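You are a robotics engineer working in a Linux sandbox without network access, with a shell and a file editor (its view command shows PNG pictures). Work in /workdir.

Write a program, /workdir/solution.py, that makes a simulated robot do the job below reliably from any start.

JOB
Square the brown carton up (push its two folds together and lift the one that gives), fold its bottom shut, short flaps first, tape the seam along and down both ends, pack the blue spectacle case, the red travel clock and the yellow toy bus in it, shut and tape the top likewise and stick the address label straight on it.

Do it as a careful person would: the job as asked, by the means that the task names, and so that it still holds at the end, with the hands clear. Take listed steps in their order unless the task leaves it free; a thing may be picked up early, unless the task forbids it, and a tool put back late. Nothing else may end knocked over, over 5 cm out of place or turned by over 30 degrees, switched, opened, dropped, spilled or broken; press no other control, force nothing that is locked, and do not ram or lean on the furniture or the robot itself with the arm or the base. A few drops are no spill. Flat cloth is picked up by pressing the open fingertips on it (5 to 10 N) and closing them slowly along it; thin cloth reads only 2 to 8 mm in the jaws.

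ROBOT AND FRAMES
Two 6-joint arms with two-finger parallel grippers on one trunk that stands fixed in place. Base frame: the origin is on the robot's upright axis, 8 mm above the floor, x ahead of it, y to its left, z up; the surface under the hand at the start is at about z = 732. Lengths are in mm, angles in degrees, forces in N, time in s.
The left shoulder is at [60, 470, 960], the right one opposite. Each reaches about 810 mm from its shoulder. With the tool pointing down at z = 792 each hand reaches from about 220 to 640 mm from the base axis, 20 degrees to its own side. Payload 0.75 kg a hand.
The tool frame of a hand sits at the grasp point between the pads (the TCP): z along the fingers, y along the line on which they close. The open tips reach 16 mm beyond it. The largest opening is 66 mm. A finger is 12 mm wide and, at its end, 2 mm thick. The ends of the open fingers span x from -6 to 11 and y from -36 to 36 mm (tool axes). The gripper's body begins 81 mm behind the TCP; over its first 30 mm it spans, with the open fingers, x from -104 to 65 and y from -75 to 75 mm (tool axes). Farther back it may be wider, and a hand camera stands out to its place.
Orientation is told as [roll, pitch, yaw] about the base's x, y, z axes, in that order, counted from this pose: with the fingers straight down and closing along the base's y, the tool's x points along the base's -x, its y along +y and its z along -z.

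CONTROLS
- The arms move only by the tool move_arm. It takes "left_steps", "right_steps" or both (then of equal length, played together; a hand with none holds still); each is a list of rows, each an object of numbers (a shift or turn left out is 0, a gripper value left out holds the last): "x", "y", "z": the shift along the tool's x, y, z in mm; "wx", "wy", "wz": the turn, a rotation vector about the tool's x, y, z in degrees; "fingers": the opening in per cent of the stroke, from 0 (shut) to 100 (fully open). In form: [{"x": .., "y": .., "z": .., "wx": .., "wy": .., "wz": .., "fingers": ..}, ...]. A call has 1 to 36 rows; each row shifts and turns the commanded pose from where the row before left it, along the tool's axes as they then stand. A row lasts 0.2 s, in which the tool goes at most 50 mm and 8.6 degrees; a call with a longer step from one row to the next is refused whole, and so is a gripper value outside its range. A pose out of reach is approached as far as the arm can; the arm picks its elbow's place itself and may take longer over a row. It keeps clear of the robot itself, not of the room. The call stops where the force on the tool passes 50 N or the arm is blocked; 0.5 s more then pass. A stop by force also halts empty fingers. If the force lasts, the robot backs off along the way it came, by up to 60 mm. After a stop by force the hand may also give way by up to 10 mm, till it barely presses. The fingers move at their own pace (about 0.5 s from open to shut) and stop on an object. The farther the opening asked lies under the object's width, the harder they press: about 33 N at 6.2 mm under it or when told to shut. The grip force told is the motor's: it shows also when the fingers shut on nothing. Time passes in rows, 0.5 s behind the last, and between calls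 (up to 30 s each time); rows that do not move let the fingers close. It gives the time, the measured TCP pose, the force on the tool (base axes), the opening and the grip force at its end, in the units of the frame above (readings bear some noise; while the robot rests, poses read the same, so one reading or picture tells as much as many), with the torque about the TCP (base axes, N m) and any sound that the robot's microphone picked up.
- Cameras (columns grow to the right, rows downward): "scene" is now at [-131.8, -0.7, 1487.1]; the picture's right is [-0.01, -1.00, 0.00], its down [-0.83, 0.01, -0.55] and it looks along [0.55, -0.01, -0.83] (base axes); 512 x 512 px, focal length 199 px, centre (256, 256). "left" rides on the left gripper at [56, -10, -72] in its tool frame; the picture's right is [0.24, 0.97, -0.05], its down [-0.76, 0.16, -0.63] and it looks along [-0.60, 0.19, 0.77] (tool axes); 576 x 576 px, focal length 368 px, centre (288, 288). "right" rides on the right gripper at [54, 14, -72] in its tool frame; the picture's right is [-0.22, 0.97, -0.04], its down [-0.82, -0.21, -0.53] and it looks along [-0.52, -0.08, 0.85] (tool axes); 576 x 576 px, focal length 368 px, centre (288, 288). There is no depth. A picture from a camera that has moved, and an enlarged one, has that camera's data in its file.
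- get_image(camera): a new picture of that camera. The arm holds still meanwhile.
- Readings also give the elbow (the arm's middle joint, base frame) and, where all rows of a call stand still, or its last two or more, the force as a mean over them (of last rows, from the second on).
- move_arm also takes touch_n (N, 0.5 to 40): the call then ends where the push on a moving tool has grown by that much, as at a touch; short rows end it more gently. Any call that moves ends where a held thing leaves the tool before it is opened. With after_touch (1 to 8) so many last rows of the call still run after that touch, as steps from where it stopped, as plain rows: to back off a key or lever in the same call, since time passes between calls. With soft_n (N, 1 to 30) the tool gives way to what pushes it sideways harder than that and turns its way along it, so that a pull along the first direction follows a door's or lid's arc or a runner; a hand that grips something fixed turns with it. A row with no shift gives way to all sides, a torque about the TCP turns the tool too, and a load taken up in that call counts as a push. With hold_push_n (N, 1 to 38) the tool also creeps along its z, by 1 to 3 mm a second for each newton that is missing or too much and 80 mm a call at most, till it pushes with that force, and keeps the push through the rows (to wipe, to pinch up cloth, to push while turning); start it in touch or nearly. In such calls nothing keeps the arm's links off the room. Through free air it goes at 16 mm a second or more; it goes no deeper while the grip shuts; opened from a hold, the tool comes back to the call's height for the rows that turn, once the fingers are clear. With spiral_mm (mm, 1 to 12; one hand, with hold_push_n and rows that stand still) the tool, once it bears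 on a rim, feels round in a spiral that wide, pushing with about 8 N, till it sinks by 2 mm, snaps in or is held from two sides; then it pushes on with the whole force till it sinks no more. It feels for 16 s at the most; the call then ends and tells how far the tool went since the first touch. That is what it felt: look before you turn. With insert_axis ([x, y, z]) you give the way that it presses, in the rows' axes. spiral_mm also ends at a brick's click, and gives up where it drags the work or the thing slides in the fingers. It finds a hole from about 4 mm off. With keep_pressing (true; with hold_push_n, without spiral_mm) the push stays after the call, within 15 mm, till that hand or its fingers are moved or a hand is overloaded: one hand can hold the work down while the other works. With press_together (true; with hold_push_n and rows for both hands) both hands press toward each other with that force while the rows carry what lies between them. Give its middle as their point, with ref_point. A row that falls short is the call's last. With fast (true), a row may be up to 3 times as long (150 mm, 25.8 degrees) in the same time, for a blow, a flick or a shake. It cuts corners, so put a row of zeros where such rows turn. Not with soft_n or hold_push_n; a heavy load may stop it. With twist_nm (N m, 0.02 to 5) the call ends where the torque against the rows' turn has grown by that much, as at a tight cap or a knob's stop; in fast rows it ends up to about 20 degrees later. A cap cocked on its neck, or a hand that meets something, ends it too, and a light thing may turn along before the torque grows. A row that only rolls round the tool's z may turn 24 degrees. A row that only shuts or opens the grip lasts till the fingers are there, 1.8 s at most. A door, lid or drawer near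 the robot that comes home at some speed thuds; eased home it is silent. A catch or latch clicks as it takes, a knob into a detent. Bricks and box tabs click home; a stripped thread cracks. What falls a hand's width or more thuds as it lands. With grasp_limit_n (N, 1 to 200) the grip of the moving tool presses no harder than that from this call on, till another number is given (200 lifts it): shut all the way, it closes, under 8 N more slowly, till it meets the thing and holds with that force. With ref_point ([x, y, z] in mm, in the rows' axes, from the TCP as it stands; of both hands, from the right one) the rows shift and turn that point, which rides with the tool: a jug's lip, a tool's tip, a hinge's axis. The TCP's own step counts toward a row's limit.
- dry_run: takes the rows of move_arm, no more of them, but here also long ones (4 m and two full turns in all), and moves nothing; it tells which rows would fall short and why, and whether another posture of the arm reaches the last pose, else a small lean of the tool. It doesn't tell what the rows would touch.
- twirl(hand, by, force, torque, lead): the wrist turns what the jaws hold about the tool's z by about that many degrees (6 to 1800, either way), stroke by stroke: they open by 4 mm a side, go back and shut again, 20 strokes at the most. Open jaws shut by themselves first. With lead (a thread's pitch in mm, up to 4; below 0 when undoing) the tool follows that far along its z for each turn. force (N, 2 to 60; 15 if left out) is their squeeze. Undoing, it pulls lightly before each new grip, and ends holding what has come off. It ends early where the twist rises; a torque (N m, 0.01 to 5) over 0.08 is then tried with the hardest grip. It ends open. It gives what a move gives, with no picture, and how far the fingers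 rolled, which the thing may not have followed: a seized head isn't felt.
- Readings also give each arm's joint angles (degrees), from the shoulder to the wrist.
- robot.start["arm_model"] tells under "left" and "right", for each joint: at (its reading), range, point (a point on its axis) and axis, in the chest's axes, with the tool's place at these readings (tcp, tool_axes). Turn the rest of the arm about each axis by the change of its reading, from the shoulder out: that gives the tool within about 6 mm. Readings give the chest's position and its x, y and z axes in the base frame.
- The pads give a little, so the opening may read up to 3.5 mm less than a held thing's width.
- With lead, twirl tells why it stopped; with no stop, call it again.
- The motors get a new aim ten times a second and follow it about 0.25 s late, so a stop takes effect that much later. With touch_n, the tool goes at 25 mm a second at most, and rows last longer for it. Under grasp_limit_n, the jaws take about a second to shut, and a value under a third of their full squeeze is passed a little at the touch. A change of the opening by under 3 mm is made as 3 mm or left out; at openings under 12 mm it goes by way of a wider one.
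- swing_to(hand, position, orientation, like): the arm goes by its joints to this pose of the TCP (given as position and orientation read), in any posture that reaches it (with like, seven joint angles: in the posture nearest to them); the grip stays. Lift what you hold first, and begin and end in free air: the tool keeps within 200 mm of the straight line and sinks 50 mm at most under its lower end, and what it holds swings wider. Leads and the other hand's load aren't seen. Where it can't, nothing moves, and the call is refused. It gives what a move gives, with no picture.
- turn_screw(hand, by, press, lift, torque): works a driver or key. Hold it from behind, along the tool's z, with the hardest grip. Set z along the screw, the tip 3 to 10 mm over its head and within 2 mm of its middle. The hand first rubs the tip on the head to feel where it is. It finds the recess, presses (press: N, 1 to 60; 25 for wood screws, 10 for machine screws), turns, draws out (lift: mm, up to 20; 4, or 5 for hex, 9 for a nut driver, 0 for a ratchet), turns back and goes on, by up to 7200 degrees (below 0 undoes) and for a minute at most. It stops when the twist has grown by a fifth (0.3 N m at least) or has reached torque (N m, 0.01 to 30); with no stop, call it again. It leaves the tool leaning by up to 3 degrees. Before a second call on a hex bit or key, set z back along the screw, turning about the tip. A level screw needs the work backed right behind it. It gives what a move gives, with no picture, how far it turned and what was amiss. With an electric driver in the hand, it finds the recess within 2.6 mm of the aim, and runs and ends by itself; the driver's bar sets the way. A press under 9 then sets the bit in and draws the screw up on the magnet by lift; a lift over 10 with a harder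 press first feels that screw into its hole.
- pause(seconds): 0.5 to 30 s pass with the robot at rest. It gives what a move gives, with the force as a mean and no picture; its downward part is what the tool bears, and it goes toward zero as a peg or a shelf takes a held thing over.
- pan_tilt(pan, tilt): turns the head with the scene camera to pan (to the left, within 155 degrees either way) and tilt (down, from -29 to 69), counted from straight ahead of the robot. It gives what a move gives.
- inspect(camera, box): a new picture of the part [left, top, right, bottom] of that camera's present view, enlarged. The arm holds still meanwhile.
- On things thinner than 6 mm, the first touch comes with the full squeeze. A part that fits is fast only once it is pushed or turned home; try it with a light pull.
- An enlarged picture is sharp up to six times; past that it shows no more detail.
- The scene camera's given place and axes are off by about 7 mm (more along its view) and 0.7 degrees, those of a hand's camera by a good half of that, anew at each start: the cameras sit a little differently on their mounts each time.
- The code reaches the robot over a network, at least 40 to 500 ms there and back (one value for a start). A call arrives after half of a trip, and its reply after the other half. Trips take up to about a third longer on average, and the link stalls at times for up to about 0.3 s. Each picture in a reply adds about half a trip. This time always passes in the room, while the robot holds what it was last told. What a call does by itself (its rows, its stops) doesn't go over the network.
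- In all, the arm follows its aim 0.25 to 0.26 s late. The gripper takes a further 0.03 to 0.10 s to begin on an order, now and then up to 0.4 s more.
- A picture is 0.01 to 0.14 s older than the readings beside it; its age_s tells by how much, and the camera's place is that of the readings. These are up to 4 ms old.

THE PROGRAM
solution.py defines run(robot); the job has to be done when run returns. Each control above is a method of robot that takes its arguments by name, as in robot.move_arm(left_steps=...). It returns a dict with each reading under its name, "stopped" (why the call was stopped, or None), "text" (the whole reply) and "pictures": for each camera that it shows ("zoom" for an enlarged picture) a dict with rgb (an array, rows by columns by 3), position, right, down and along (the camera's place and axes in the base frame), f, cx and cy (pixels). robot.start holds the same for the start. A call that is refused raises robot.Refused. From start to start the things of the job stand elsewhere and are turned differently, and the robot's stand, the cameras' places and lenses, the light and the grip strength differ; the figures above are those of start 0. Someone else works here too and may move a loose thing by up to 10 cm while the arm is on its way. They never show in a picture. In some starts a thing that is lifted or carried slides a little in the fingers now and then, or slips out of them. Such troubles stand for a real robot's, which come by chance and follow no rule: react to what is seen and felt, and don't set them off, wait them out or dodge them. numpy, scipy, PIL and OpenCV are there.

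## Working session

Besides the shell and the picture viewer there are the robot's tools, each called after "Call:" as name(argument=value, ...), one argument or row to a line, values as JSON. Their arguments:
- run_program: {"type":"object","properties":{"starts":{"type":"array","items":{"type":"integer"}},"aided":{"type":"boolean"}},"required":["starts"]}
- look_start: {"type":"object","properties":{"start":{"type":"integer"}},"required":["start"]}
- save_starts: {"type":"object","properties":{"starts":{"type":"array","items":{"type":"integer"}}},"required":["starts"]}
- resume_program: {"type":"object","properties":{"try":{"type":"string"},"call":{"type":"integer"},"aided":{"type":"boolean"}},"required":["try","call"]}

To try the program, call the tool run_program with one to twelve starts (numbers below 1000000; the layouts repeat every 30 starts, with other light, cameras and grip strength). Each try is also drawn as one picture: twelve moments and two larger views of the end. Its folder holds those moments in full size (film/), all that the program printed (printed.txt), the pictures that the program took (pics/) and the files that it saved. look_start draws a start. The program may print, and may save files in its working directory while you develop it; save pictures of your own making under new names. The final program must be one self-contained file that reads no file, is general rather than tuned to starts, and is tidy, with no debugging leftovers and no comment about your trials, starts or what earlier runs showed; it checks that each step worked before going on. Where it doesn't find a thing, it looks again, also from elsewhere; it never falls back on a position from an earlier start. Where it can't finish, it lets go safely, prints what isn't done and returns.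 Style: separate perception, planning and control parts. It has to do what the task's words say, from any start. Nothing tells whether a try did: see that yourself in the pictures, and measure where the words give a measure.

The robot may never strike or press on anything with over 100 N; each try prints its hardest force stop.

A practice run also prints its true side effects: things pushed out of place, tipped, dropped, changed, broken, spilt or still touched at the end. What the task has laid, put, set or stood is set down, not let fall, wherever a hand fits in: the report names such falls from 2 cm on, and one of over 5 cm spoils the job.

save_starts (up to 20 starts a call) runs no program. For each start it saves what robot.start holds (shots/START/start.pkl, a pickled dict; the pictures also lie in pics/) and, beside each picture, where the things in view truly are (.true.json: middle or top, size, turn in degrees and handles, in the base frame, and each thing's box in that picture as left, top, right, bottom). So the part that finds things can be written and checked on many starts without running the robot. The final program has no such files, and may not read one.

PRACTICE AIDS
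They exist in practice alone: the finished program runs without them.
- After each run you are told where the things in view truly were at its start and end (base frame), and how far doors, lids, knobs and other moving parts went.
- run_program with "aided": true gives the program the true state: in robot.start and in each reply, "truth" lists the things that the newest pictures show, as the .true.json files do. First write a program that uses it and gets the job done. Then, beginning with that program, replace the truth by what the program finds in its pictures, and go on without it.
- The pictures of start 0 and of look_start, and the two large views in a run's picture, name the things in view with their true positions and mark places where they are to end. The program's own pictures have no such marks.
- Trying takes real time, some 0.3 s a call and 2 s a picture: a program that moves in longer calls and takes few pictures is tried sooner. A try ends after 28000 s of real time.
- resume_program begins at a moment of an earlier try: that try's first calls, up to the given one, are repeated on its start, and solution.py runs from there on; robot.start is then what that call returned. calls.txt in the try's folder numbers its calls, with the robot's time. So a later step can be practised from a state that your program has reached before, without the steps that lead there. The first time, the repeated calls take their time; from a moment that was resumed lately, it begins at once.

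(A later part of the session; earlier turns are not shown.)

```bash
cd /workdir && cat runs/081_start22/log.txt | cut -c1-220 | head -150; cat src/q_job.py
```

```text
#383 t=1030 view look_at_carton<_look2 btf=-34 bw=91 fbf=90 ftf=-33 lbf=90 lw=89 rbf=90 rw=89 [454.0, -40.0, 792.0] -48.0 90
  carton q=0.24 len=2841 [348, -139, 794] yaw -47.0 corner 91.5 [-36, 1, -34, 1]
#384 push_through L [314,12,888] sf[2,0,-3] F[0,-1,0] w0 R [490,-180,885] sf[2,1,0] F[0,1,1] w0
#385 push_through L [325,4,889] sf[-1,-1,-2] F[-1,2,0] w0 R [483,-172,890] sf[1,2,-2] F[4,2,0] w0
#386 push_through L [324,5,880] sf[-1,-1,-2] F[0,0,1] w0 R [482,-173,879] sf[3,1,0] F[0,0,0] w0
#387 push_through L [338,-13,877] sf[2,-2,0] F[-6,8,0] w0 R [473,-163,879] sf[-5,9,-2] F[6,-2,0] w0
#388 push_through L [339,-13,877] sf[2,-2,0] F[-4,8,0] w0 R [472,-162,879] sf[-4,9,-2] F[5,-4,-1] w0
#389 push_through L [339,-13,877] sf[2,-2,0] F[-5,7,0] w0 R [471,-162,879] sf[-3,9,-2] F[5,-3,0] w0
#390 push_through L [348,-23,870] sf[1,-3,-1] F[-5,8,2] w0 R [460,-150,871] sf[-2,7,-2] F[5,-4,3] w0
#391 push_through L [348,-21,862] sf[-2,0,-7] F[2,-2,5] w30 R [456,-146,854] sf[7,-2,2] F[-1,0,5] w30
#392 push_through L [340,-11,847] sf[-4,1,-8] F[3,-4,6] w66 R [458,-147,850] sf[14,-11,-12] F[-10,-1,20] w64
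#393 push_through L [338,-10,810] sf[-2,-1,-4] F[0,1,6] w66 R [458,-147,850] sf[13,-11,-21] F[-11,-4,26] w64
#394 push_through L [336,-8,807] sf[-2,-1,-1] F[3,-6,2] w66 R [460,-146,850] sf[14,-13,-21] F[-12,-3,26] w64
#395 !! move_arm stopped in row 1 (left hand): the held thing left the tool; the commanded pose is now the measured one []
#395 bend_flaps L [336,-6,809] sf[0,0,0] F[0,0,0] w12
#396 bend_flaps L [338,-8,814] sf[-2,2,-5] F[1,-1,0] w66
#397 bend_flaps L [342,-16,928] sf[-3,2,-15] F[0,0,-1] w66 R [471,-153,928] sf[-3,0,-15] F[1,0,-1] w66
#402 t=1063 view look_at_carton<_look2  [458.0, -37.0, 792.0] -46.0 90
  carton q=0.26 len=3284 [354, -138, 794] yaw -45.3 corner 91.0 [-36, 55, -35, 93]
#405 t=1079 view look_at_carton<_look2 bbf=90 btf=-34 bw=91 fbf=90 ftf=-33 ltf=89 lw=89 rbf=90 rtf=54 rw=89 [458.0, -37.0, 792.0] -46.0 90
  carton q=0.25 len=3294 [354, -137, 794] yaw -45.5 corner 91.0 [-36, 55, -35, 93]
#406 push_through L [543,-36,946] sf[0,2,-1] F[-2,1,1] w0 R [439,-171,845] sf[3,-2,-4] F[-2,-1,10] w36
#407 push_through L [539,-36,876] sf[4,2,0] F[-1,0,1] w0 R [434,-169,834] sf[8,-4,8] F[-3,2,6] w36
#408 push_through L [533,-41,875] sf[1,-2,3] F[2,-2,-1] w0 R [434,-169,834] sf[8,-4,8] F[-2,1,6] w36
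#409 push_through L [511,-67,896] sf[-4,-3,-5] F[2,2,-2] w0 R [434,-171,831] sf[9,-2,11] F[-2,1,4] w36
#410 push_through L [493,-85,895] sf[-1,1,-5] F[-1,4,2] w0 R [434,-171,831] sf[9,-1,11] F[-2,2,4] w36
#411 push_through L [483,-94,891] sf[1,2,-3] F[0,3,2] w0 R [434,-171,831] sf[9,-1,11] F[-2,0,4] w36
#412 push_through L [477,-100,886] sf[-1,0,-5] F[1,5,5] w0 R [434,-171,831] sf[8,-1,11] F[-1,0,3] w36
#413 push_through L [478,-100,878] sf[-8,-6,-5] F[2,4,7] w0 R [434,-171,831] sf[8,-1,11] F[-2,0,4] w36
#414 push_through L [478,-100,877] sf[-8,-6,-5] F[4,4,8] w0 R [434,-171,831] sf[8,-1,11] F[-2,1,3] w36
#415 push_through L [478,-100,869] sf[-13,-10,-7] F[2,4,12] w0 R [434,-171,831] sf[8,-1,11] F[-2,2,4] w36
#416 push_through L [479,-100,868] sf[-13,-10,-6] F[5,3,12] w0 R [434,-171,831] sf[8,-1,11] F[-2,1,4] w36
#417 push_through L [479,-97,865] sf[-13,-13,-3] F[6,3,12] w0 R [434,-171,831] sf[8,-1,11] F[-2,1,4] w36
#418 push_through L [479,-91,843] sf[-16,-21,6] F[4,1,16] w0 R [434,-171,831] sf[8,-1,11] F[-1,1,4] w36
#419 bend_flaps L [490,-86,935] sf[0,-1,-3] F[0,-1,-2] w0 R [440,-168,939] sf[3,-4,-2] F[1,1,-1] w36
#422 t=1113 view look_at_carton<_look2 btf=-34 [439.0, -63.0, 792.0] -39.0 90
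  carton q=0.30 len=3293 [347, -173, 794] yaw -39.0 corner 90.5 [-35, 69, 7, 92]
PRINT Once more, since the long flaps jam.
#425 t=1127 view look_at_carton<_look2 btf=-34 bw=91 fbf=90 ftf=7 lbf=90 ltf=89 lw=89 rbf=90 rtf=68 rw=89 [439.0, -63.0, 792.0] -39.0 90
  carton q=0.30 len=2601 [346, -174, 794] yaw -39.3 corner 90.5 [-35, 69, 7, 92]
#426 push_through L [291,-31,885] sf[3,0,0] F[0,1,1] w0 R [496,-193,886] sf[0,-1,0] F[0,0,1] w0
#427 push_through L [302,-37,888] sf[2,-1,0] F[-1,4,1] w0 R [487,-186,889] sf[0,-1,-2] F[4,1,0] w0
#428 push_through L [301,-36,878] sf[1,-1,1] F[0,0,1] w0 R [485,-187,876] sf[2,-1,3] F[0,0,0] w0
#429 push_through L [320,-52,878] sf[2,-1,0] F[-1,4,0] w0 R [469,-171,880] sf[0,-1,-3] F[3,2,0] w0
#430 push_through L [332,-61,870] sf[0,-1,-1] F[-3,4,0] w0 R [458,-162,871] sf[-1,-1,-2] F[3,2,-1] w0
#431 push_through L [328,-57,858] sf[-1,-1,-3] F[2,-4,-1] w30 R [461,-165,856] sf[1,-2,0] F[0,1,1] w30
#432 push_through L [317,-50,841] sf[0,0,-2] F[2,-4,-1] w66 R [468,-171,837] sf[5,-5,1] F[-4,0,2] w66
#433 push_through L [318,-51,816] sf[0,1,-9] F[-2,4,12] w66 R [469,-171,829] sf[4,-4,1] F[1,2,3] w66
#434 push_through L [318,-51,815] sf[-3,3,-9] F[4,-6,5] w66 R [468,-173,827] sf[7,-5,2] F[-4,-1,2] w66
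#435 bend_flaps L [320,-51,818] sf[-5,3,-11] F[3,-5,2] w44
#436 bend_flaps L [317,-47,815] sf[-2,-1,-8] F[2,-1,1] w66
#437 bend_flaps L [323,-52,915] sf[-1,-1,-2] F[0,-1,-1] w66 R [470,-172,915] sf[-1,0,-2] F[1,0,0] w66
#440 t=1156 view look_at_carton<_look2 btf=-34 [433.0, -56.0, 792.0] -39.0 90
  carton q=0.30 len=3528 [341, -167, 794] yaw -39.2 corner 90.8 [-35, 71, 7, 93]
#443 t=1172 view look_at_carton<_look2 bbf=90 btf=-34 bw=91 fbf=90 ftf=7 ltf=89 lw=89 rbf=90 rtf=68 rw=89 [433.0, -56.0, 792.0] -39.0 90
  carton q=0.29 len=3509 [341, -167, 794] yaw -39.2 corner 90.8 [-35, 71, 7, 93]
#444 push_through L [491,-77,916] sf[1,2,-1] F[-3,3,-1] w0 R [430,-191,842] sf[2,-2,0] F[-1,1,7] w36
#445 push_through L [490,-77,889] sf[2,2,0] F[0,0,1] w0 R [426,-189,834] sf[6,-4,8] F[-2,2,6] w36
#446 push_through L [484,-84,892] sf[1,0,-1] F[-2,2,0] w0 R [425,-188,833] sf[7,-4,9] F[-1,2,6] w36
#447 push_through L [483,-84,891] sf[2,0,-1] F[-2,3,-1] w0 R [425,-189,833] sf[7,-4,9] F[-2,2,6] w36
#448 push_through L [474,-99,890] sf[-2,-1,1] F[-2,4,0] w0 R [425,-189,832] sf[7,-4,9] F[-2,2,6] w36
#449 push_through L [458,-113,888] sf[6,4,-1] F[-1,6,1] w0 R [426,-190,831] sf[6,-3,11] F[-1,1,3] w36
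#450 push_through L [456,-119,885] sf[2,2,-3] F[1,1,4] w0 R [426,-190,831] sf[6,-3,11] F[0,2,4] w36
#451 push_through L [451,-122,870] sf[1,-1,2] F[1,4,3] w0 R [426,-190,831] sf[6,-3,11] F[-2,1,4] w36
#452 push_through L [449,-124,857] sf[0,-4,5] F[1,3,4] w0 R [426,-190,831] sf[6,-3,11] F[0,2,3] w36
#453 push_through L [446,-122,837] sf[1,-8,12] F[0,3,5] w0 R [426,-190,831] sf[6,-3,11] F[0,1,3] w36
#454 bend_flaps L [469,-102,935] sf[1,0,-3] F[1,0,-1] w0 R [429,-189,939] sf[3,-4,-2] F[-1,1,-1] w36
#457 t=1202 view look_at_carton<_look2 btf=-34 [405.0, -99.0, 792.0] -30.0 90
  carton q=0.32 len=3153 [333, -223, 794] yaw -29.0 corner 91.5 [-36, 71, 7, 90]
PRINT Once more, since the long flaps jam.
#460 t=1215 view look_at_carton<_look2 btf=-34 bw=91 fbf=90 ftf=6 lbf=90 ltf=89 lw=89 rbf=90 rtf=71 rw=89 [405.0, -99.0, 792.0] -30.0 90
  carton q=0.34 len=1900 [333, -223, 794] yaw -29.0 corner 91.5 [-36, 71, 7, 90]
#461 push_through L [253,-93,887] sf[3,1,-2] F[0,0,1] w0 R [482,-215,886] sf[1,-3,-1] F[0,0,1] w0
#462 push_through L [267,-97,888] sf[-1,0,-1] F[-2,4,-1] w0 R [473,-211,889] sf[0,-1,-2] F[3,1,0] w0
#463 push_through L [266,-97,878] sf[-1,0,1] F[0,-1,1] w0 R [473,-211,879] sf[0,-1,-1] F[2,1,1] w0
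#464 push_through L [287,-109,878] sf[1,0,0] F[-1,4,0] w0 R [453,-199,878] sf[-1,-2,-1] F[4,2,-1] w0
#465 push_through L [300,-116,870] sf[0,0,0] F[-2,5,0] w0 R [440,-192,870] sf[-1,-1,-1] F[2,2,-1] w0
#466 push_through L [294,-115,856] sf[0,2,-2] F[2,-5,0] w30 R [443,-195,854] sf[2,-1,2] F[0,0,1] w30
#467 push_through L [283,-108,837] sf[0,1,-2] F[1,-5,0] w66 R [452,-199,836] sf[5,-4,3] F[-3,-1,3] w66
#468 push_through L [282,-108,812] sf[1,2,-9] F[-2,4,12] w66 R [454,-200,827] sf[3,-3,2] F[0,2,3] w66
#469 push_through L [282,-108,812] sf[-2,3,-9] F[2,-5,6] w66 R [454,-200,826] sf[5,-5,3] F[-4,0,2] w66
#470 bend_flaps L [286,-109,815] sf[-6,3,-12] F[3,-2,6] w44
#471 bend_flaps L [282,-106,812] sf[-2,1,-9] F[2,-2,2] w66
#472 bend_flaps L [286,-109,914] sf[1,0,-4] F[0,0,-2] w66 R [453,-200,915] sf[-1,0,-1] F[2,1,-2] w66
#475 t=1244 view look_at_carton<_look2 btf=-34 [400.0, -95.0, 792.0] -30.0 90
  carton q=0.31 len=3438 [328, -219, 794] yaw -29.6 corner 91.3 [-35, 75, 6, 91]
#478 t=1259 view look_at_carton<_look2 bbf=90 btf=-34 bw=91 fbf=90 ftf=6 ltf=89 lw=89 rbf=90 rtf=71 rw=89 [400.0, -95.0, 792.0] -30.0 90
  carton q=0.31 len=3426 [328, -219, 794] yaw -29.6 corner 91.3 [-35, 75, 6, 91]
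#479 push_through L [460,-105,914] sf[2,2,0] F[-2,3,0] w0 R [421,-228,842] sf[1,-1,0] F[0,1,6] w36
#480 push_through L [459,-104,888] sf[3,1,1] F[1,0,0] w0 R [418,-226,836] sf[4,-3,6] F[-2,1,6] w36
#481 push_through L [455,-114,892] sf[1,0,-2] F[-2,4,0] w0 R [418,-226,836] sf[4,-3,6] F[-2,1,7] w36
#482 push_through L [453,-113,889] sf[2,0,2] F[2,-2,0] w0 R [418,-226,836] sf[4,-3,6] F[-1,2,6] w36
#483 push_through L [445,-130,891] sf[0,-1,-1] F[-1,4,0] w0 R [418,-226,836] sf[4,-3,6] F[-2,2,6] w36
#484 push_through L [442,-138,889] sf[-2,-3,-1] F[-1,7,3] w0 R [418,-226,835] sf[4,-3,7] F[-2,0,5] w36
#485 push_through L [434,-147,883] sf[0,-3,-2] F[0,7,4] w0 R [418,-227,834] sf[4,-2,8] F[-1,1,4] w36
#486 push_through L [429,-153,868] sf[2,-5,4] F[0,5,3] w0 R [418,-227,833] sf[4,-2,8] F[0,0,4] w36
#487 push_through L [429,-154,854] sf[-1,-8,8] F[-1,5,3] w0 R [418,-227,833] sf[4,-2,9] F[-1,1,4] w36
#488 push_through L [430,-156,843] sf[-4,-8,5] F[1,3,7] w0 R [418,-227,833] sf[4,-2,9] F[0,1,2] w36
#489 bend_flaps L [441,-133,932] sf[3,-1,0] F[1,-1,-2] w0 R [420,-224,938] sf[2,-5,-2] F[0,0,-1] w36
#492 t=1289 view look_at_carton<_look2 btf=-34 bw=91 rtf=71 [387.0, -139.0, 792.0] -26.0 90
  carton q=0.37 len=3404 [324, -268, 794] yaw -25.3 corner 91.5 [-36, 70, 6, 89]
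PRINT Once more, since the long flaps jam.
Traceback (most recent call last):
  File "solution.py", line 3271, in run
    try: (getattr(job,name) if hasattr(job,name) else lambda: globals()[name](job))()
         ~~~~~~~~~~~~~~~~~~~~~~~~~~~~~~~~~~~~~~~~~~~~~~~~~~~~~~~~~~~~~~~~~~~~~~~~~~^^
  File "solution.py", line 2245, in attempts
    return step(worker, *arguments)
  File "solution.py", line 2923, in fold_shut
    self.fold_short_flaps()
    ~~~~~~~~~~~~~~~~~~~~~^^
  File "solution.py", line 2899, in fold_short_flaps
    lacking = 90 - self.pinch_short_flaps({'right' if attempt % 3 == 2 else 'left': 8 if attempt else 11}).max()
                   ~~~~~~~~~~~~~~~~~~~~~~^^^^^^^^^^^^^^^^^^^^^^^^^^^^^^^^^^^^^^^^^^^^^^^^^^^^^^^^^^^^^^^^^
  File "solution.py", line 2245, in attempts
    return step(worker, *arguments)
  File "solution.py", line 2889, in pinch_short_flaps
    angles = self.bend_flaps(functools.partial(plan_short_flaps, pinching=pinches), closing_slacks, rests, pinches)
  File "solution.py", line 2870, in bend_flaps
    carton = self.settle(needs)
  File "solution.py", line 2844, in settle
    self.bring_to_site([carton] + [carton._replace(base=base) for base in sites(self.scene.table)], needs)
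    ~~~~~~~~~~~~~~~~~~^^^^^^^^^^^^^^^^^^^^^^^^^^^^^^^^^^^^^^^^^^^^^^^^^^^^^^^^^^^^^^^^^^^^^^^^^^^^^^^^^^^^
  File "solution.py", line 2834, in bring_to_site
    site = self.clear_site(options, slacks)
  File "solution.py", line 2455, in clear_site
    place, in_the_way = choose_place(self.scene, options, slacks).needed
                        ^^^^^^^^^^^^^^^^^^^^^^^^^^^^^^^^^^^^^^^^^^^^^^^^
  File "solution.py", line 1230, in needed
    raise Trouble('there is no room for the hands')
<run_path>.Trouble: there is no room for the hands

PRINT FAILED shut_top #492 Trouble('there is no room for the hands')
class Folding(Squaring):
    """Standing the tube up, and bending its flaps."""

    def look_over(self, guess, **latitude):
        """Find the carton with both hands out of the way."""
        self.scene.carton = guess
        self.park(*SIDES)
        return self.find_carton(guess, **latitude)

    @persistent
    def stand_up(self):
        """Lift the lying carton by a flap and stand it on its other end."""
        def slacks(site, boxes):
            yield plan_squeeze(site._replace(corner=90.0), boxes, 0 if site.under else 180).slack
            yield from (filling_slacks if site.under else closing_slacks)(scene, site._replace(corner=90.0), boxes)
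            yield plan_lift_by_flap(carton, site.base, boxes).slack

        scene, carton = self.scene, self.look_over(self.scene.carton, shear=20, shapes=self.scene.carton.tumbled())
        if not carton.lying:
            return
        site = self.clear_site([carton._replace(base=base, lying=False) for base in sites(scene.table)], slacks)
        near, grasp, lifted, above, down = plan_lift_by_flap(carton, site.base, scene.boxes()).needed
        self.travel('right', near, 50)
        self.check_unmoved(self.find_carton(carton).tube, carton.tube)
        self.rig.move(step=10, right=grasp)
        self.grasp('right', Carton, Load.held_by(down, [site.box], CARTON_WEIGHT), BOARD)
        self.rig.move(step=15, right=lifted)
        self.check_hold('right')
        self.travel('right', above)
        self.set_down('right', down, 21)
        self.release('right', 40)
        self.withdraw('right', 60)
        if self.look_over(site, shear=20, bend=15, shapes=site.tumbled()).lying:
            raise Mishap('the carton has fallen over')

    def squeeze(self, holds, force=0.0, step=14, **manner):
        goals = {side: [hold.goal(side, force, **manner) for hold in holds] for side in SIDES}
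        if not self.rig.move(step=step, turn=5, **goals):
            raise Mishap('the hands were stopped at the carton')

    def carry(self, site):
        """Take the standing carton between both hands and set it down on a site."""
        carton = self.scene.carton
        first, *between, last = plan_carrying(carton, site, self.scene.boxes()).needed
        self.travel_both({side: first.raised(40).goal(side, off=18, spread=False) for side in SIDES})
        self.check_unmoved(self.find_carton(carton, shear=0).base, carton.base)
        for force, off, step in ((0, 18, 14), (0, 0, 6), (SQUEEZE, 0, 5)):
            self.squeeze([first], force, step, off=off, spread=False)
        self.squeeze([first, first.raised(15)], SQUEEZE, step=5)
        self.squeeze(between, SQUEEZE)
        for height in range(15, -12, -5):
            self.squeeze([last.raised(height)], SQUEEZE, step=6)
            if max(arm.shortfall[2] for arm in self.arms.values()) < -3:
                break
        self.scene.carton = site
        self.squeeze([last.raised(height + 3)], step=6)
        self.squeeze([last, last.raised(60)], off=18)
        self.look_over(site, bend=15, shapes=site.tumbled() if carton.under != site.under else ())

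    def bring_to_site(self, options, needs):
        """Have the carton stand at the first of some options at which needs(scene, carton, boxes) are met."""
        def slacks(site, boxes):
            if site is not carton:
                yield plan_squeeze(site, boxes, 0).slack
            yield from needs(self.scene, site, boxes)
            if site is not carton:
                yield 2 * plan_carrying(carton, site, boxes).slack

        carton = self.scene.carton
        site = self.clear_site(options, slacks)
        if site is not carton:
            self.carry(site)

    def settle(self, needs):
        """The carton, after it has been carried elsewhere if some needs are not met where it stands."""
        for _ in range(4):
            carton = self.scene.carton
            if least(functools.partial(needs, self.scene, boxes=self.scene.boxes()))(carton) > 0:
                return carton
            self.bring_to_site([carton] + [carton._replace(base=base) for base in sites(self.scene.table)], needs)
        raise Trouble('the carton does not come to where it can be worked on')

    def push_through(self, ways):
        """Lead both hands through their goals, pushing harder with one that trails. At a jam they go back."""
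        efforts = dict.fromkeys(SIDES, 1.0)
        for index in range(1, len(ways['left'])):
            goals = {side: way[index] for side, way in ways.items()}
            for _ in range(4):
                moved = self.rig.move(step=9, **{side: goal._replace(push=efforts[side] * goal.push)
                                                 for side, goal in goals.items()})
                trails = {side: self.arms[side].shortfall @ unit(goal.push) for side, goal in goals.items()
                          if norm(goal.push[:2]) > 0.2 * norm(goal.push)}
                slow = [side for side, trail in trails.items() if trail > 9 and efforts[side] < 2.1]
                if not (moved and slow):
                    break
                efforts.update({side: efforts[side] + 0.3 for side in slow})
            if not moved or max(trails.values(), default=0) > 24:
                self.rig.move(step=9, **{side: way[:max(index - 1, 1)][::-1] for side, way in ways.items()})
                return False
        return True

    def bend_flaps(self, planner, needs, rests, pinches=None):
        """Carry out a stroke of both hands, whose last two goals lead away again; gives the angles of the flaps.

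        `rests` tells at what angles it should leave which flaps."""
        carton = self.settle(needs)
        ways = planner(carton, self.scene.boxes()).needed
        self.travel_both({side: way[0] for side, way in ways.items()})
        self.check_unmoved(self.find_carton(carton, shear=0).base, carton.base)
        flaps = carton.flaps
        if self.push_through({side: way[:-2] for side, way in ways.items()}):
            flaps = vec(*[rests.get(k, angle) for k, angle in enumerate(flaps)])
            if pinches:
                self.rig.grip(**pinches)
                self.rig.grip(**dict.fromkeys(pinches, WIDEST))
            self.rig.move(step=12, **{side: way[-2:] for side, way in ways.items()})
        self.scene.carton = carton._replace(flaps=np.min([carton.flaps, flaps, np.zeros(4)], 0))
        self.park(*SIDES)
        return self.find_carton(carton._replace(flaps=flaps, corner=89.0), bend=100).flaps[list(rests)]

    @persistent
    def pinch_short_flaps(self, pinches):
        """Fold both flaps in and pinch one or both far past square, so that they stay down."""
        rests = {k: 90 if side in pinches else max(self.scene.carton.flaps[k], 58) for side, k in SHORT_FLAPS.items()}
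        angles = self.bend_flaps(functools.partial(plan_short_flaps, pinching=pinches), closing_slacks, rests, pinches)
        if angles.min() < 35:
            raise Mishap('a short flap has not gone in')
        return angles

    def fold_short_flaps(self):
        """The bottom's must not rise inside. Of the top's, only one can be pinched past what is packed."""
        for attempt, allowed in enumerate((1, 3, 5, 8, 11, 16)):
            carton = self.scene.carton
            if carton.under:
                lacking = 90 - self.pinch_short_flaps({'right' if attempt % 3 == 2 else 'left': 8 if attempt else 11}).max()
            else:
                pinches = {side: 14 if 45 < carton.flaps[k] < 86 else 19 for side, k in SHORT_FLAPS.items()}
                lacking = np.maximum(90 - self.pinch_short_flaps(pinches), 0).sum() - 6
            if lacking < allowed:
                return
        raise Trouble('the short flaps do not stay down')

    @persistent
    def fold_long_flaps(self):
        """False if they jam against the short ones."""
        flaps = self.scene.carton.flaps
        holder = min(SIDES, key=lambda side: flaps[SHORT_FLAPS[side]])
        if self.scene.carton.under and max(flaps[[FRONT, BACK]]) < 28:
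            planner = functools.partial(plan_first_long_flap, holder=holder)
            if self.bend_flaps(planner, closing_slacks, {LONG_FLAPS[OTHER[holder]]: FOLDED}).max() < 28:
                return False
        angles = self.bend_flaps(plan_long_flaps, closing_slacks, {FRONT: FOLDED, BACK: FOLDED})
        if angles.min() < 34 and angles.max() > 20:
            raise Mishap('the long flaps do not stay in')
        return angles.max() > 20

    @persistent
    def fold_shut(self):
        self.fold_short_flaps()
        if not self.fold_long_flaps():
            raise Mishap('the long flaps jam')

    @persistent
    def spread_flaps(self):
        if self.bend_flaps(plan_spreading, filling_slacks, {FRONT: SPREAD, BACK: SPREAD}).max() > SPREAD + 11:
            raise Mishap('the long flaps do not stay apart')

    @persistent
    def turn_over(self):
        if not self.look_over(self.scene.carton, shapes=self.scene.carton.tumbled()).under:
            self.bring_to_site([Carton.standing(base, 90.0) for base in sites(self.scene.table)], filling_slacks)
        if not self.scene.carton.under:
            raise Mishap('the carton has not come round')
        if self.scene.carton.lying:
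            self.stand_up()
```

View /workdir/runs/081_start22/film.png

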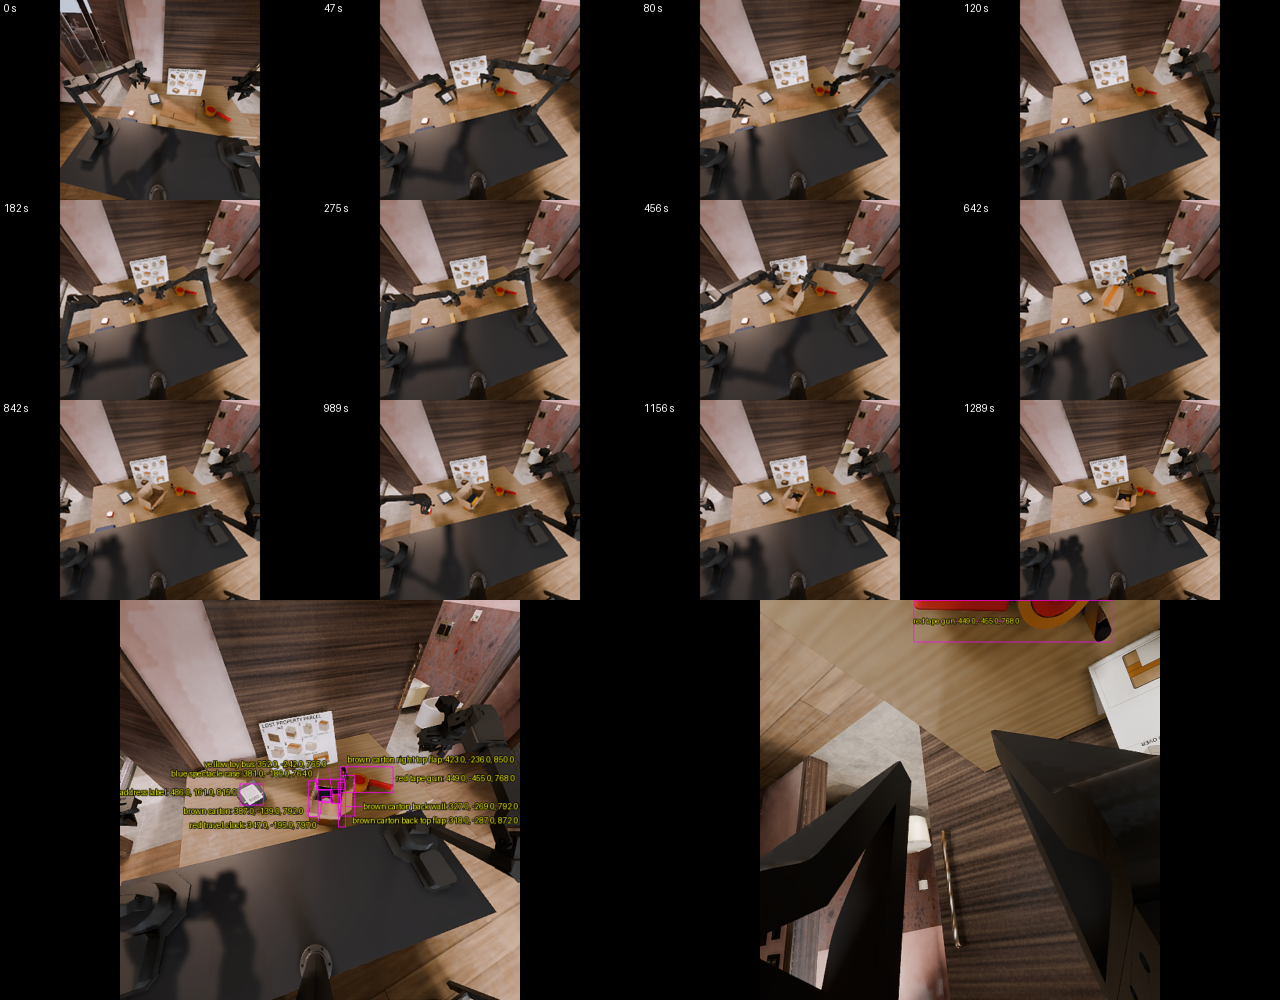

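```bash
cd /workdir && cat src/j_plan_flaps.py
```

```text
# ======================================================================================
# Planning: folding, taping and carrying
# ======================================================================================

SHORT_FLAPS = {'left': LEFT, 'right': RIGHT}
LONG_FLAPS = {'left': BACK, 'right': FRONT}
PINCH_DEPTH = 27.0
SPREAD, FOLDED = -38.0, 47.0        # where the long flaps rest for packing, and once they have been folded down


def inward(frame, side):
    """The heading from a hand's end of the carton to its middle."""
    return frame.yaw + 90 - 90 * SIDES[side]


class Flap:
    """One free flap of the standing carton, to be bent inward (sense 1) or outward (-1) by a fingertip."""

    def __init__(self, carton, k, sense, along=0.0):
        self.hinge = carton._replace(corner=90).hinge(k).shifted(along * carton.base.R[:, 0])
        self.rest, self.sense = carton.flaps[k], sense
        self.length, self.radius = (LENGTH, 46.0) if k in (FRONT, BACK) else (WIDTH, 37.0)

    def spot(self, angle, off=0.0):
        """Where the fingertip touches the flap at some angle, or stands off it."""
        return self.hinge.at(rot_x(-angle) @ (0, -BOARD / 2 - self.sense * (BOARD + off), self.radius))

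    def push(self, angle):
        """The force that holds it there. The crease is elastic at first and then yields."""
        moment = np.clip(0.049 * self.sense * (angle - self.rest), 0, max(0.31 + 0.018 * self.sense * angle, 0))
        return self.hinge.R @ rot_x(-angle) @ EY * self.sense * moment * self.length / self.radius

    def stroke(self, angles):
        """Spots and pushes that come down beside the flap and bend it through some angles.

        A flap that leans against the stroke is first carried upright by its edge."""
        leaning = max(-self.sense * self.rest, 0)
        out, low = 25 + FLAP * sin(leaning), FLAP * cos(leaning) - 26
        way = [((out, 70 if self.sense > 0 and leaning < 10 else 100), NO_PUSH), ((out, low), NO_PUSH),
               ((out - 12, low + 2), NO_PUSH), ((14, self.radius), self.push(0))]
        return ([(self.hinge.at((0, -self.sense * beside, height)), push) for (beside, height), push in way]
                + [(self.spot(angle), self.push(angle)) for angle in angles])


def over_short_flap(carton, side):
    """Tool axes with the jaws closing along the seam."""
    return [tool_axes(inward(carton.base, side), lean, SIDES[side] * roll)
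            for lean, roll in around((14, 20, 8, 26), (-90, 90))]


def over_long_flap(carton, side, leans, cants):
    """Tool axes that lean in from a hand's end of the carton, and a little from its side."""
    return [carton.base.R @ rot_x(-SIDES[side] * cant) @ tool_axes(90 - 90 * SIDES[side], lean)
            for lean, cant in around(leans, cants)]


def plan_short_flaps(carton, boxes, pinching=SIDES):
    """Each hand folds its short flap in with one finger. One that is to pinch it ends astride of flap and wall."""
    def ways(side):
        flap, depth = Flap(carton, SHORT_FLAPS[side], 1), PINCH_DEPTH if side in pinching else 4
        for axes in over_short_flap(carton, side):
            closing = axes[:, 1] * np.sign(axes[:, 1] @ flap.hinge.R[:, 1])
            spots = flap.stroke((25, 50, 70, 90)) + [
                (flap.hinge.at((0, inside, height)), -down * UP) for inside, height, down in
                ((37, -depth, 6), (34, -depth, 6), (42, 0, 0), (42, 80, 0))]
            yield [Goal(tip_pose(spot - closing * width / 2 - 6 * axes[:, 0], axes), width, push)
                   for (spot, push), width in zip(spots, [0] * 6 + [30] + [WIDEST] * 5)]

    return choose_ways(ways, boxes)


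def long_strokes(carton, side, along=0.0):
    """Ways in which a hand can fold its long flap down, pushing it so far along the seam from its middle."""
    flap = Flap(carton, LONG_FLAPS[side], 1, along)
    spots = flap.stroke((15, 30, 45, 60, 75, 92)) + [(flap.spot(55, 6), NO_PUSH), (flap.spot(65, 70), NO_PUSH)]
    for axes in over_long_flap(carton, side, (35, 40, 28), (12, 22)):
        yield [Goal(tip_pose(spot, axes), 0, push) for spot, push in spots]


def in_turn(plan, carton, holder):
    """A plan in which one hand goes first, and then holds the carton down against the other's push."""
    if not plan:
        return plan
    first, second = plan.option[holder], plan.option[OTHER[holder]]
    hold = first[-3]._replace(push=carton.base.R @ (0, -2 * SIDES[holder], -19))
    return plan._replace(option={holder: first[:-2] + [hold] * (len(second) - 3) + first[-2:],
                                 OTHER[holder]: second[:1] * (len(first) - 3) + second})


def plan_long_flaps(carton, boxes):
    """The hands push the long flaps down from opposite sides, so that the carton stays where it is."""
    plan = choose_ways(functools.partial(long_strokes, carton), boxes, 0)
    ahead = carton.flaps[BACK] - carton.flaps[FRONT]
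    return in_turn(plan, carton, 'left' if ahead > 0 else 'right') if abs(ahead) > 20 else plan


def plan_first_long_flap(carton, boxes, holder):
    """One hand keeps its short flap down, which would jam the long ones, while the other folds its long flap."""
    def ways(side):
        if side == holder:
            for lean in (36, 30, 42, 24):
                above, down = pressing(carton.rim.at((-88 * sign, 34 * sign, -3)),
                                       tool_axes(inward(carton.base, side), lean), 36, -8 * UP, 95)
                yield [above, down, down._replace(push=NO_PUSH), above]
        else:
            for along in (60, 40, 20, 0):
                yield from long_strokes(carton, side, -sign * along)

    sign = SIDES[holder]
    return in_turn(choose_ways(ways, boxes, 36), carton, holder)


def plan_spreading(carton, boxes):
    """The hands bend the long flaps outward, to make room for a hand between them."""
    def ways(side):
        flap = Flap(carton, LONG_FLAPS[side], -1)
        back = [(flap.spot(SPREAD + 8), NO_PUSH), (flap.hinge.at((0, 0, 100)), NO_PUSH)]
        for axes in over_long_flap(carton, side, (28, 32, 22), (8, 14)):
            yield [Goal(tip_pose(spot, axes), 0, push) for spot, push in flap.stroke((-25, -50, -72)) + back]

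    return choose_ways(ways, boxes, 0)


def pressing(spot, axes, width, push, height=60):
    return [Goal(tip_pose(spot + height * UP, axes), width), Goal(tip_pose(spot, axes), width, push)]


def plan_seam_hold(carton, boxes):
    """The left hand presses both long flaps down, with a finger on either side of the seam."""
    spot, push = carton.rim.at((-45, 0, BOARD)), carton.base.R @ (1, 0, -15)
    return Room('left', boxes).choose(pressing(spot, tool_axes(carton.base.yaw, lean), WIDEST, push, 85)
                                      for lean in (34, 40, 28))


def plan_side_hold(carton, boxes):
    """The left hand steadies the carton from beside the seam, clear of the gun."""
    spot, push = carton.rim.at((-20, 50, BOARD)), carton.base.R @ (-2, -1.5, -18)
    return Room('left', boxes, 0).choose(pressing(spot, tool_axes(carton.base.yaw - turn, lean, -90), 0, push, 30)
                                         for turn, lean in around((60, 75), (42, 50)))


GUN_WEIGHT, CARTON_WEIGHT, ITEM_WEIGHT = 4.7, 1.0, 0.8
GUN_LEANS = (38, 35)     # of the fingers on the handle, for the wrist to follow the whole seam


def gun_grasp(lean=GUN_LEANS[0]):
    """The tool in the gun's frame."""
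    return Pose(GUN_GRIP, tool_axes(0, lean, 180))


def gun_load(grasp):
    boxes = Thing(GUN, upright(0, 0, 0, 0), np.ones(3), 0).boxes()
    return Load.held_by(grasp, boxes, GUN_WEIGHT, ROLLER)


class Track(namedtuple('Track', 'x z normal pitch off', defaults=[0.0])):
    """A point of the tape's way in the carton's rim frame, the tilt of the surface there and that of the gun.

    The roller presses on the point, or stands off it by so much."""

    FORCES = {90: 7.0, 0: 11.0, -90: 9.0}
    GIVE = 4.0      # of carton and jaws under these forces

    def gun(self, carton):
        axes = rot_y(self.pitch) @ np.column_stack([-UP, EX, -EY])
        roller = vec(self.x, 0, self.z) + (ROLLER_RADIUS + self.off) * rot_y(self.normal) @ UP
        return carton.rim @ Pose(roller - axes @ ROLLER, axes)

    def inward(self, carton):
        return -carton.rim.R @ rot_y(self.normal) @ UP

    def goal(self, carton, seat, effort=1.0):
        """The goal for the right hand, given the tool's pose in the gun's frame."""
        force = 0.0 if self.off else effort * self.FORCES[self.normal]
        return Goal(self.gun(carton) @ seat, None, force * self.inward(carton))

    def sunk(self, carton, gun):
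        """How much deeper than it can be the roller seems to be, for a pose that the gun is thought to have."""
        return (gun.at(ROLLER) - self.gun(carton).at(ROLLER)) @ self.inward(carton) - self.GIVE


BESIDE_RIGHT_END = Track(END, -10, 90, 6, 45)
ONTO_RIGHT_END = [Track(END, -56, 90, 6, off) for off in (30, 8)]
# The tape's way, in stretches that are each long enough for the tape to be heard coming off the roll.
UP_AND_OVER = [[Track(END, -56, 90, 6), Track(END, -39, 90, 6)],
               [Track(END, -39, 90, 6), Track(END, -10, 90, 6)],
               [Track(END, 24, 90, 6), Track(END - 13, BOARD, 0, 3, 7), Track(END - 13, BOARD, 0, 3), Track(60, BOARD, 0, 1)],
               [Track(60, BOARD, 0, 1), Track(15, BOARD, 0, 0)]]
ON_AND_DOWN = [[Track(15, BOARD, 0, 0), Track(-35, BOARD, 0, -14)],
               [Track(-35, BOARD, 0, -14), Track(-85, BOARD, 0, -30)],
               [Track(-END - 20, BOARD, 0, -44), Track(-END, -14, -90, -52), Track(-END, -33, -90, -52)],
               [Track(-END, -33, -90, -52), Track(-END, -58, -90, -52)]]
CUTS = [Track(-END, -58, -90, pitch) for pitch in (-34, -26)]      # tilted back, the gun sets its blade on the tape
BACK_OVER = [Track(-END, -54, -90, -36, 16), Track(-END, 15, -90, -34, 20), Track(-END - 15, BOARD, 0, -26, 35),
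             Track(0, BOARD, 0, 0, 30), Track(END + 45, BOARD, 0, 6, 20)]


def taping_slack(carton, boxes, seat):
    ends = [stretch[-1] for stretch in UP_AND_OVER + ON_AND_DOWN]
    tracks = [ONTO_RIGHT_END[0], UP_AND_OVER[0][0], *ends, CUTS[-1], *BACK_OVER[:3]]
    return Room('right', boxes, 26, gun_load(seat)).slack([track.goal(carton, seat) for track in tracks])


def plan_gun_halt(scene, seat):
    """A pose in the open between the carton and the gun's place, with the hand upright and the roller low."""
    room = Room('right', scene.boxes(but=[GUN]) + [scene.carton.box, scene.top()], 26, gun_load(seat))
    axes = rot_z(-90) @ rot_y(GUN_LEANS[0])
    return room.choose((scene.carton.base @ Pose(vec(END + x, y, 60) - axes @ ROLLER, axes) @ seat
                        for x, y in around((110, 150, 190), (-110, -70, -30))), 25)


def plan_end_view(carton, boxes):
    """A pose from which the right hand's camera sees the end wall that the head's camera cannot."""
    return Room('right', boxes).choose(tip_pose(carton.rim.at((END + off, 0, 25)), tool_axes(carton.base.yaw + 180, lean))
                                       for off, lean in around((70, 45), (25, 35)))


def standing_slack(scene, carton):
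    """How well the carton stands on the table. At need, one corner may jut out a little."""
    return scene.edge_distance(carton.base.at(grid((-END, END), (-SIDE, SIDE), (0,)))).min() / 50 + 0.7


def closing_slacks(scene, carton, boxes):
    """What has to hold for the carton to be shut and taped where it stands."""
    yield standing_slack(scene, carton)
    yield Blocks(boxes).gaps(carton.outline()).min() / 25
    yield taping_slack(carton, boxes, gun_grasp())
    for plan in (plan_seam_hold, plan_side_hold, plan_short_flaps, plan_long_flaps):
        yield plan(carton, boxes).slack


SQUEEZE, SQUEEZE_LEANS = 9.0, (46, 42, 55, 36, 30, 70)


class Squeeze(namedtuple('Squeeze', 'frame roll lean')):
    """The carton held by its end walls: the open left fingers roll it, the shut right ones are its pivot.

    The frame is level and midway between the hands. The roll counts from where the left hand's bracket is on top.
    Either way up, that hand leans from above. Its fingers slide apart on the wall, which brings both to bear."""

    def goal(self, side, force=0.0, off=0.0, spread=True):
        sign, lean = SIDES[side], 90 - (90 - self.lean) * cos(self.roll)
        axes = rot_x(self.roll) @ tool_axes(0, lean) if side == 'left' else tool_axes(138, 67, 55)
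        spot = self.frame.at((-sign * (END + 5 * norm(axes[1:, 2]) + off), 0, 0))
        push = force * (sign * self.frame.R[:, 0] + 0.07 * UP)
        return Goal(tip_pose(spot, self.frame.R @ axes), (WIDEST - self.roll / 5) * (spread and side == 'left'), push)

    def raised(self, height):
        return self._replace(frame=self.frame.shifted(height * UP))

    def toward(self, other):
        """Holds in between, up to another one."""
        distance, angle = self.frame.gap(other.frame)
        shares = np.linspace(0, 1, int(max(distance / 60, angle / 12, abs(other.roll - self.roll) / 12)) + 2)[1:]
        return [Squeeze(self.frame.toward(other.frame, share), *((1 - share) * vec(*self[1:]) + share * vec(*other[1:])))
                for share in shares]


def plan_squeeze(carton, boxes, roll, leans=SQUEEZE_LEANS):
    """How the hands take hold of the standing carton, or let go of it."""
    def slacks(hold):
        for side in SIDES:
            yield Room(side, boxes).slack([hold.goal(side), hold.goal(side, off=18)])

    frame = carton.tube @ upright(0, 0, 12 if carton.under else -12, carton.corner - 90)
    return best_of((Squeeze(frame, roll, lean) for lean in leans), least(slacks))


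def plan_carrying(carton, site, boxes):
    """The holds through which the hands take the carton to a site, and turn it over if it is to stand on its other end."""
    over = carton.under != site.under
    firsts = [plan_squeeze(carton, boxes, 180 * over, SQUEEZE_LEANS[::order]).option for order in (1, -1)]
    last = plan_squeeze(site, boxes, 0).option
    if not (firsts[0] and last):
        return Choice(None, 0.0)
    rooms, points = {side: Room(side, boxes) for side in SIDES}, last.frame.local(site.outline())

    def way(first, x, y, height, yaw):
        level = site.base.p[2] + height
        middle = [Squeeze(upright(x, y, level, yaw), roll, 90) for roll in (180, 0) if over]
        keys = [first, first.raised(level - first.frame.p[2]), *middle, last.raised(level - last.frame.p[2]), last.raised(20)]
        return [first] + [hold for a, b in zip(keys, keys[1:]) for hold in a.toward(b)] + [last]

    def slacks(holds):
        for side, room in rooms.items():
            yield room.slack([hold.goal(side) for hold in holds])
        for hold in holds[1:-1]:
            yield rooms['left'].blocks.gaps(hold.frame.at(points @ rot_x(hold.roll).T)).min() / 20

    if over:
        options = around(firsts, (370, 330), (-110, -60, -160), (215, 250), (-24, -15))
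    else:
        options = around(firsts, [0], [0], (firsts[0].frame.p[2] + 20 - site.base.p[2], 130, 190), [0])
    return best_of((way(*values) for values in options), least(slacks))
```

```bash
cd /workdir && cat src/f_carton.py | head -110; sed -n 1,75p src/b_robot.py
```

```text
# ======================================================================================
# Perception: the carton
# ======================================================================================

LENGTH, WIDTH, DEPTH, FLAP, BOARD = 210.0, 140.0, 101.0, 70.0, 3.5
FRONT, RIGHT, BACK, LEFT = range(4)
HALF_WALLS = [vec(LENGTH / 2, 0, DEPTH / 2), vec(WIDTH / 2, 0, DEPTH / 2 - BOARD)] * 2
END, SIDE = LENGTH / 2 + BOARD, WIDTH / 2 + BOARD
TAPE_WIDTH = 48.0
FLAT = 2.0      # the angle at the folds of a flat carton


class Carton(namedtuple('Carton', 'base lying corner flaps under')):
    """The carton's place and shape.

    `base` is on the table with x along the long walls, from left to right: under the left fold while
    the carton lies, else under its middle. `corner` is the angle between the front and the left wall.
    `flaps` tells how far inward each flap at the free end is bent, `under` the same for the other end."""

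    @classmethod
    def flat(cls, base):
        return cls(base, True, FLAT, np.zeros(4), 0.0)

    @classmethod
    def standing(cls, base, under, flaps=0.0):
        return cls(base, False, 90.0, np.zeros(4) + flaps, under)

    @property
    def across(self):
        return vec(cos(self.corner), sin(self.corner), 0)

    @property
    def tube(self):
        """The frame in the middle of the walls: y toward the back wall, z toward the free end."""
        if self.lying:
            fold = self.base @ Pose(BOARD * UP, rot_x(90))
            return Pose(fold.at(LENGTH / 2 * EX + WIDTH / 2 * self.across), fold.R)
        return self.base.shifted((DEPTH / 2 + (BOARD if self.under else FLAP)) * UP)

    @property
    def rim(self):
        """The frame between the hinges of the long flaps at the free end."""
        return self.tube @ upright(0, 0, DEPTH / 2, 0)

    def wall(self, k):
        """The frame in the middle of a wall's inner face: y inward, z toward the free end."""
        is_long = k in (FRONT, BACK)
        wall = upright(*(-WIDTH / 2 * self.across), 0) if is_long else upright(LENGTH / 2, 0, 0, self.corner)
        return self.tube @ upright(0, 0, 0, 180 * (k in (BACK, LEFT))) @ wall

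    def hinge(self, k):
        return self.wall(k) @ upright(0, 0, HALF_WALLS[k][2], 0)

    def panels(self):
        """For each wall: itself, its free flap and its other flap."""
        panels = []
        for k, (angle, half) in enumerate(zip(self.flaps, HALF_WALLS)):
            wall, side = self.wall(k), half[0] - 3
            panels += [Box(wall, -half - BOARD * EY, half),
                       Box(wall @ Pose(half * UP, rot_x(-angle)), vec(-side, -BOARD, 0), vec(side, 0, FLAP)),
                       Box(wall @ Pose(-half * UP, rot_x(self.under)), vec(-side, -BOARD, -FLAP), vec(side, 0, 0))]
        return panels

    def solids(self):
        return [panel.corners() for panel in self.panels()]

    @property
    def box(self):
        corners = self.base.local(np.vstack(self.solids()))
        return Box(self.base, corners.min(0), corners.max(0))

    @property
    def middle(self):
        return self.tube.p

    def outline(self):
        """Points along the edges of the board."""
        return self.base.at(carton_outline(self.lying, round(self.corner), tuple(np.round(self.flaps)), self.under))

    @property
    def shut(self):
        return self.flaps.min() > 85

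    def lines(self, picture, spacing=14):
        """The edges that the camera can see: of the board or, on a shut carton, of its outline and the tape."""
        panels = self.panels()
        if self.shut:
            tape = self.rim.at(box_corners((-END, -TAPE_WIDTH / 2, BOARD), (END, TAPE_WIDTH / 2, BOARD)))
            return Lines.joined([silhouettes(picture, [solid], spacing) for solid in (tape, np.vstack(self.solids()))])
        sides, top, bottom = [(0, 1), (2, 3), (4, 5), (6, 7)], [(1, 5), (3, 7)], [(0, 4), (2, 6)]
        pairs = itertools.cycle((sides[:3] + top + bottom, sides + top, sides + bottom))
        ends = np.vstack([panel.corners()[np.array(pair)] for panel, pair in zip(panels, pairs)])
        lines = Lines.between(ends[:, 0], ends[:, 1], spacing)
        return lines.where(~Blocks(panels).hide(picture.camera.p, lines.points))

    def tumbled(self):
        """The ways in which the empty carton may come to rest."""
        foot, under = upright(*self.middle[:2], self.base.p[2], self.base.yaw), 90.0 if self.shut else self.under
        standing = Carton(foot, False, self.corner, np.zeros(4), under)
        lying = [standing._replace(base=foot @ upright(0, 0, 0, turn) @ upright(-LENGTH / 2, 0, 0, 0), lying=True)
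                 for turn in (0, 180)]
        return [standing, *lying, Carton.standing(foot, 0.0, under)] if under else [standing, lying[0]]

    def changed(self, values):
        """The carton shifted in x and y, turned, sheared and with its flaps bent by so much."""
        base = Pose(self.base.p + (*values[:2], 0), rot_z(values[2]) @ self.base.R)
        return self._replace(base=base, corner=max(self.corner + values[3], FLAT), flaps=self.flaps + values[4:])


@functools.lru_cache(maxsize=None)
# ======================================================================================
# The robot's model
# ======================================================================================

SIDES = {'left': 1.0, 'right': -1.0}
OTHER = {'left': 'right', 'right': 'left'}
TOOL_DOWN = np.diag([-1.0, 1.0, -1.0])
UPPER_ARM, FOREARM, HAND, CRANK = 305.9, 300.0, 199.7, 11.31
TIP = vec(3.2, 0, 16)                               # the middle of the fingertips, in tool axes
WIDEST = 66.0
IN_SIGHT = vec(-125, 10, 175)                       # a point amid the view of a hand's camera, in tool axes
JOINT_RANGE = np.array([[-175, 175], [-104, 70], [2, 166], [-175, 175], [-105, 126], [-175, 175]], float)
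STIFFNESS = vec(90, 330, 160, 62, 90, 20)           # of the joints, N m per radian
SAG = vec(0, 0.135, 0.135, 0.8, 0.5, 0)             # degrees per N m of the arm's own weight
FRICTION = vec(0.28, 0, 0, 0.15, 0.13, 0.28)        # degrees by which a joint trails ...
LOAD_FRICTION = vec(0, 0.085, 0.11, 0, 0, 0)        # ... and the same per N m of weight
EYE = vec(-130, 0, 1490)                            # about where the head's camera is
ROBOT_PLATE = Box(upright(0, 0, 0, 0), vec(-300, -700, 800), vec(172, 700, 835))
ARM_BASES = [Box(upright(60, 470 * sign, 835, 45), vec(-88, -88, 0), vec(88, 88, 80)) for sign in SIDES.values()]
HAND_BLOCKS = [((-22, -75, -113), (15, 75, -81)),   # in tool axes: rail, motor, bracket, camera
               ((-46, -30, -185), (25, 30, -105)),
               ((-125, -26, -160), (-40, 26, -91)),
               ((15, -18, -95), (65, 18, -66))]


def tool_axes(facing, lean, roll=0.0):
    """Tool axes with the fingers leaning from straight down toward a compass direction.

    With no roll the jaws close across that direction and the hand's bracket is on top."""
    return rot_z(facing) @ rot_y(-lean) @ TOOL_DOWN @ rot_z(roll)


def tip_pose(tip, axes):
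    """The tool's pose that brings the middle of the fingertips to a point."""
    return Pose(np.asarray(tip, float) - axes @ TIP, axes)


def finger_hull(width, side, length):
    """The corners of one finger's last `length` mm, in tool axes."""
    corners = []
    for back in (0.0, length):
        for x in (-1.7 - 0.39 * back, 8.2 + 0.23 * back):
            for y in (0.1 * back, 1.7 + 0.41 * back):
                corners.append((x, side * (width / 2 + y), TIP[2] - back))
    return np.array(corners)


def hand_solids(tool, width):
    """The convex pieces of a hand, each as its corners."""
    pieces = [finger_hull(width, side, 62) for side in (1, -1)]
    pieces += [box_corners((-26, side * width / 2, -81), (22, side * (width / 2 + 27), -46)) for side in (1, -1)]
    return [tool.at(piece) for piece in pieces + [box_corners(*block) for block in HAND_BLOCKS]]


def hand_boxes(tool):
    fingers = ((-22, -55, -81), (20, 55, TIP[2]))
    return [Box(tool, vec(*low), vec(*high)) for low, high in HAND_BLOCKS + [fingers]]


def edge_points(corners, spacing=22):
    """Points along the twelve edges of a solid whose corners are ordered as a box's."""
    points = [corners]
    for a, b in itertools.combinations(range(8), 2):
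        if a ^ b in (1, 2, 4):
            points.append(np.linspace(corners[a], corners[b], int(norm(corners[b] - corners[a]) / spacing) + 2)[1:-1])
    return np.vstack(points)


TRUNK_SOLIDS = [edge_points(box.corners(), 30) for box in (ROBOT_PLATE, *ARM_BASES)]


@functools.lru_cache(maxsize=None)
def hand_points(width):
    """Points all over a hand, in tool axes."""
    return np.vstack([edge_points(piece) for piece in hand_solids(upright(0, 0, 0, 0), width)])
```

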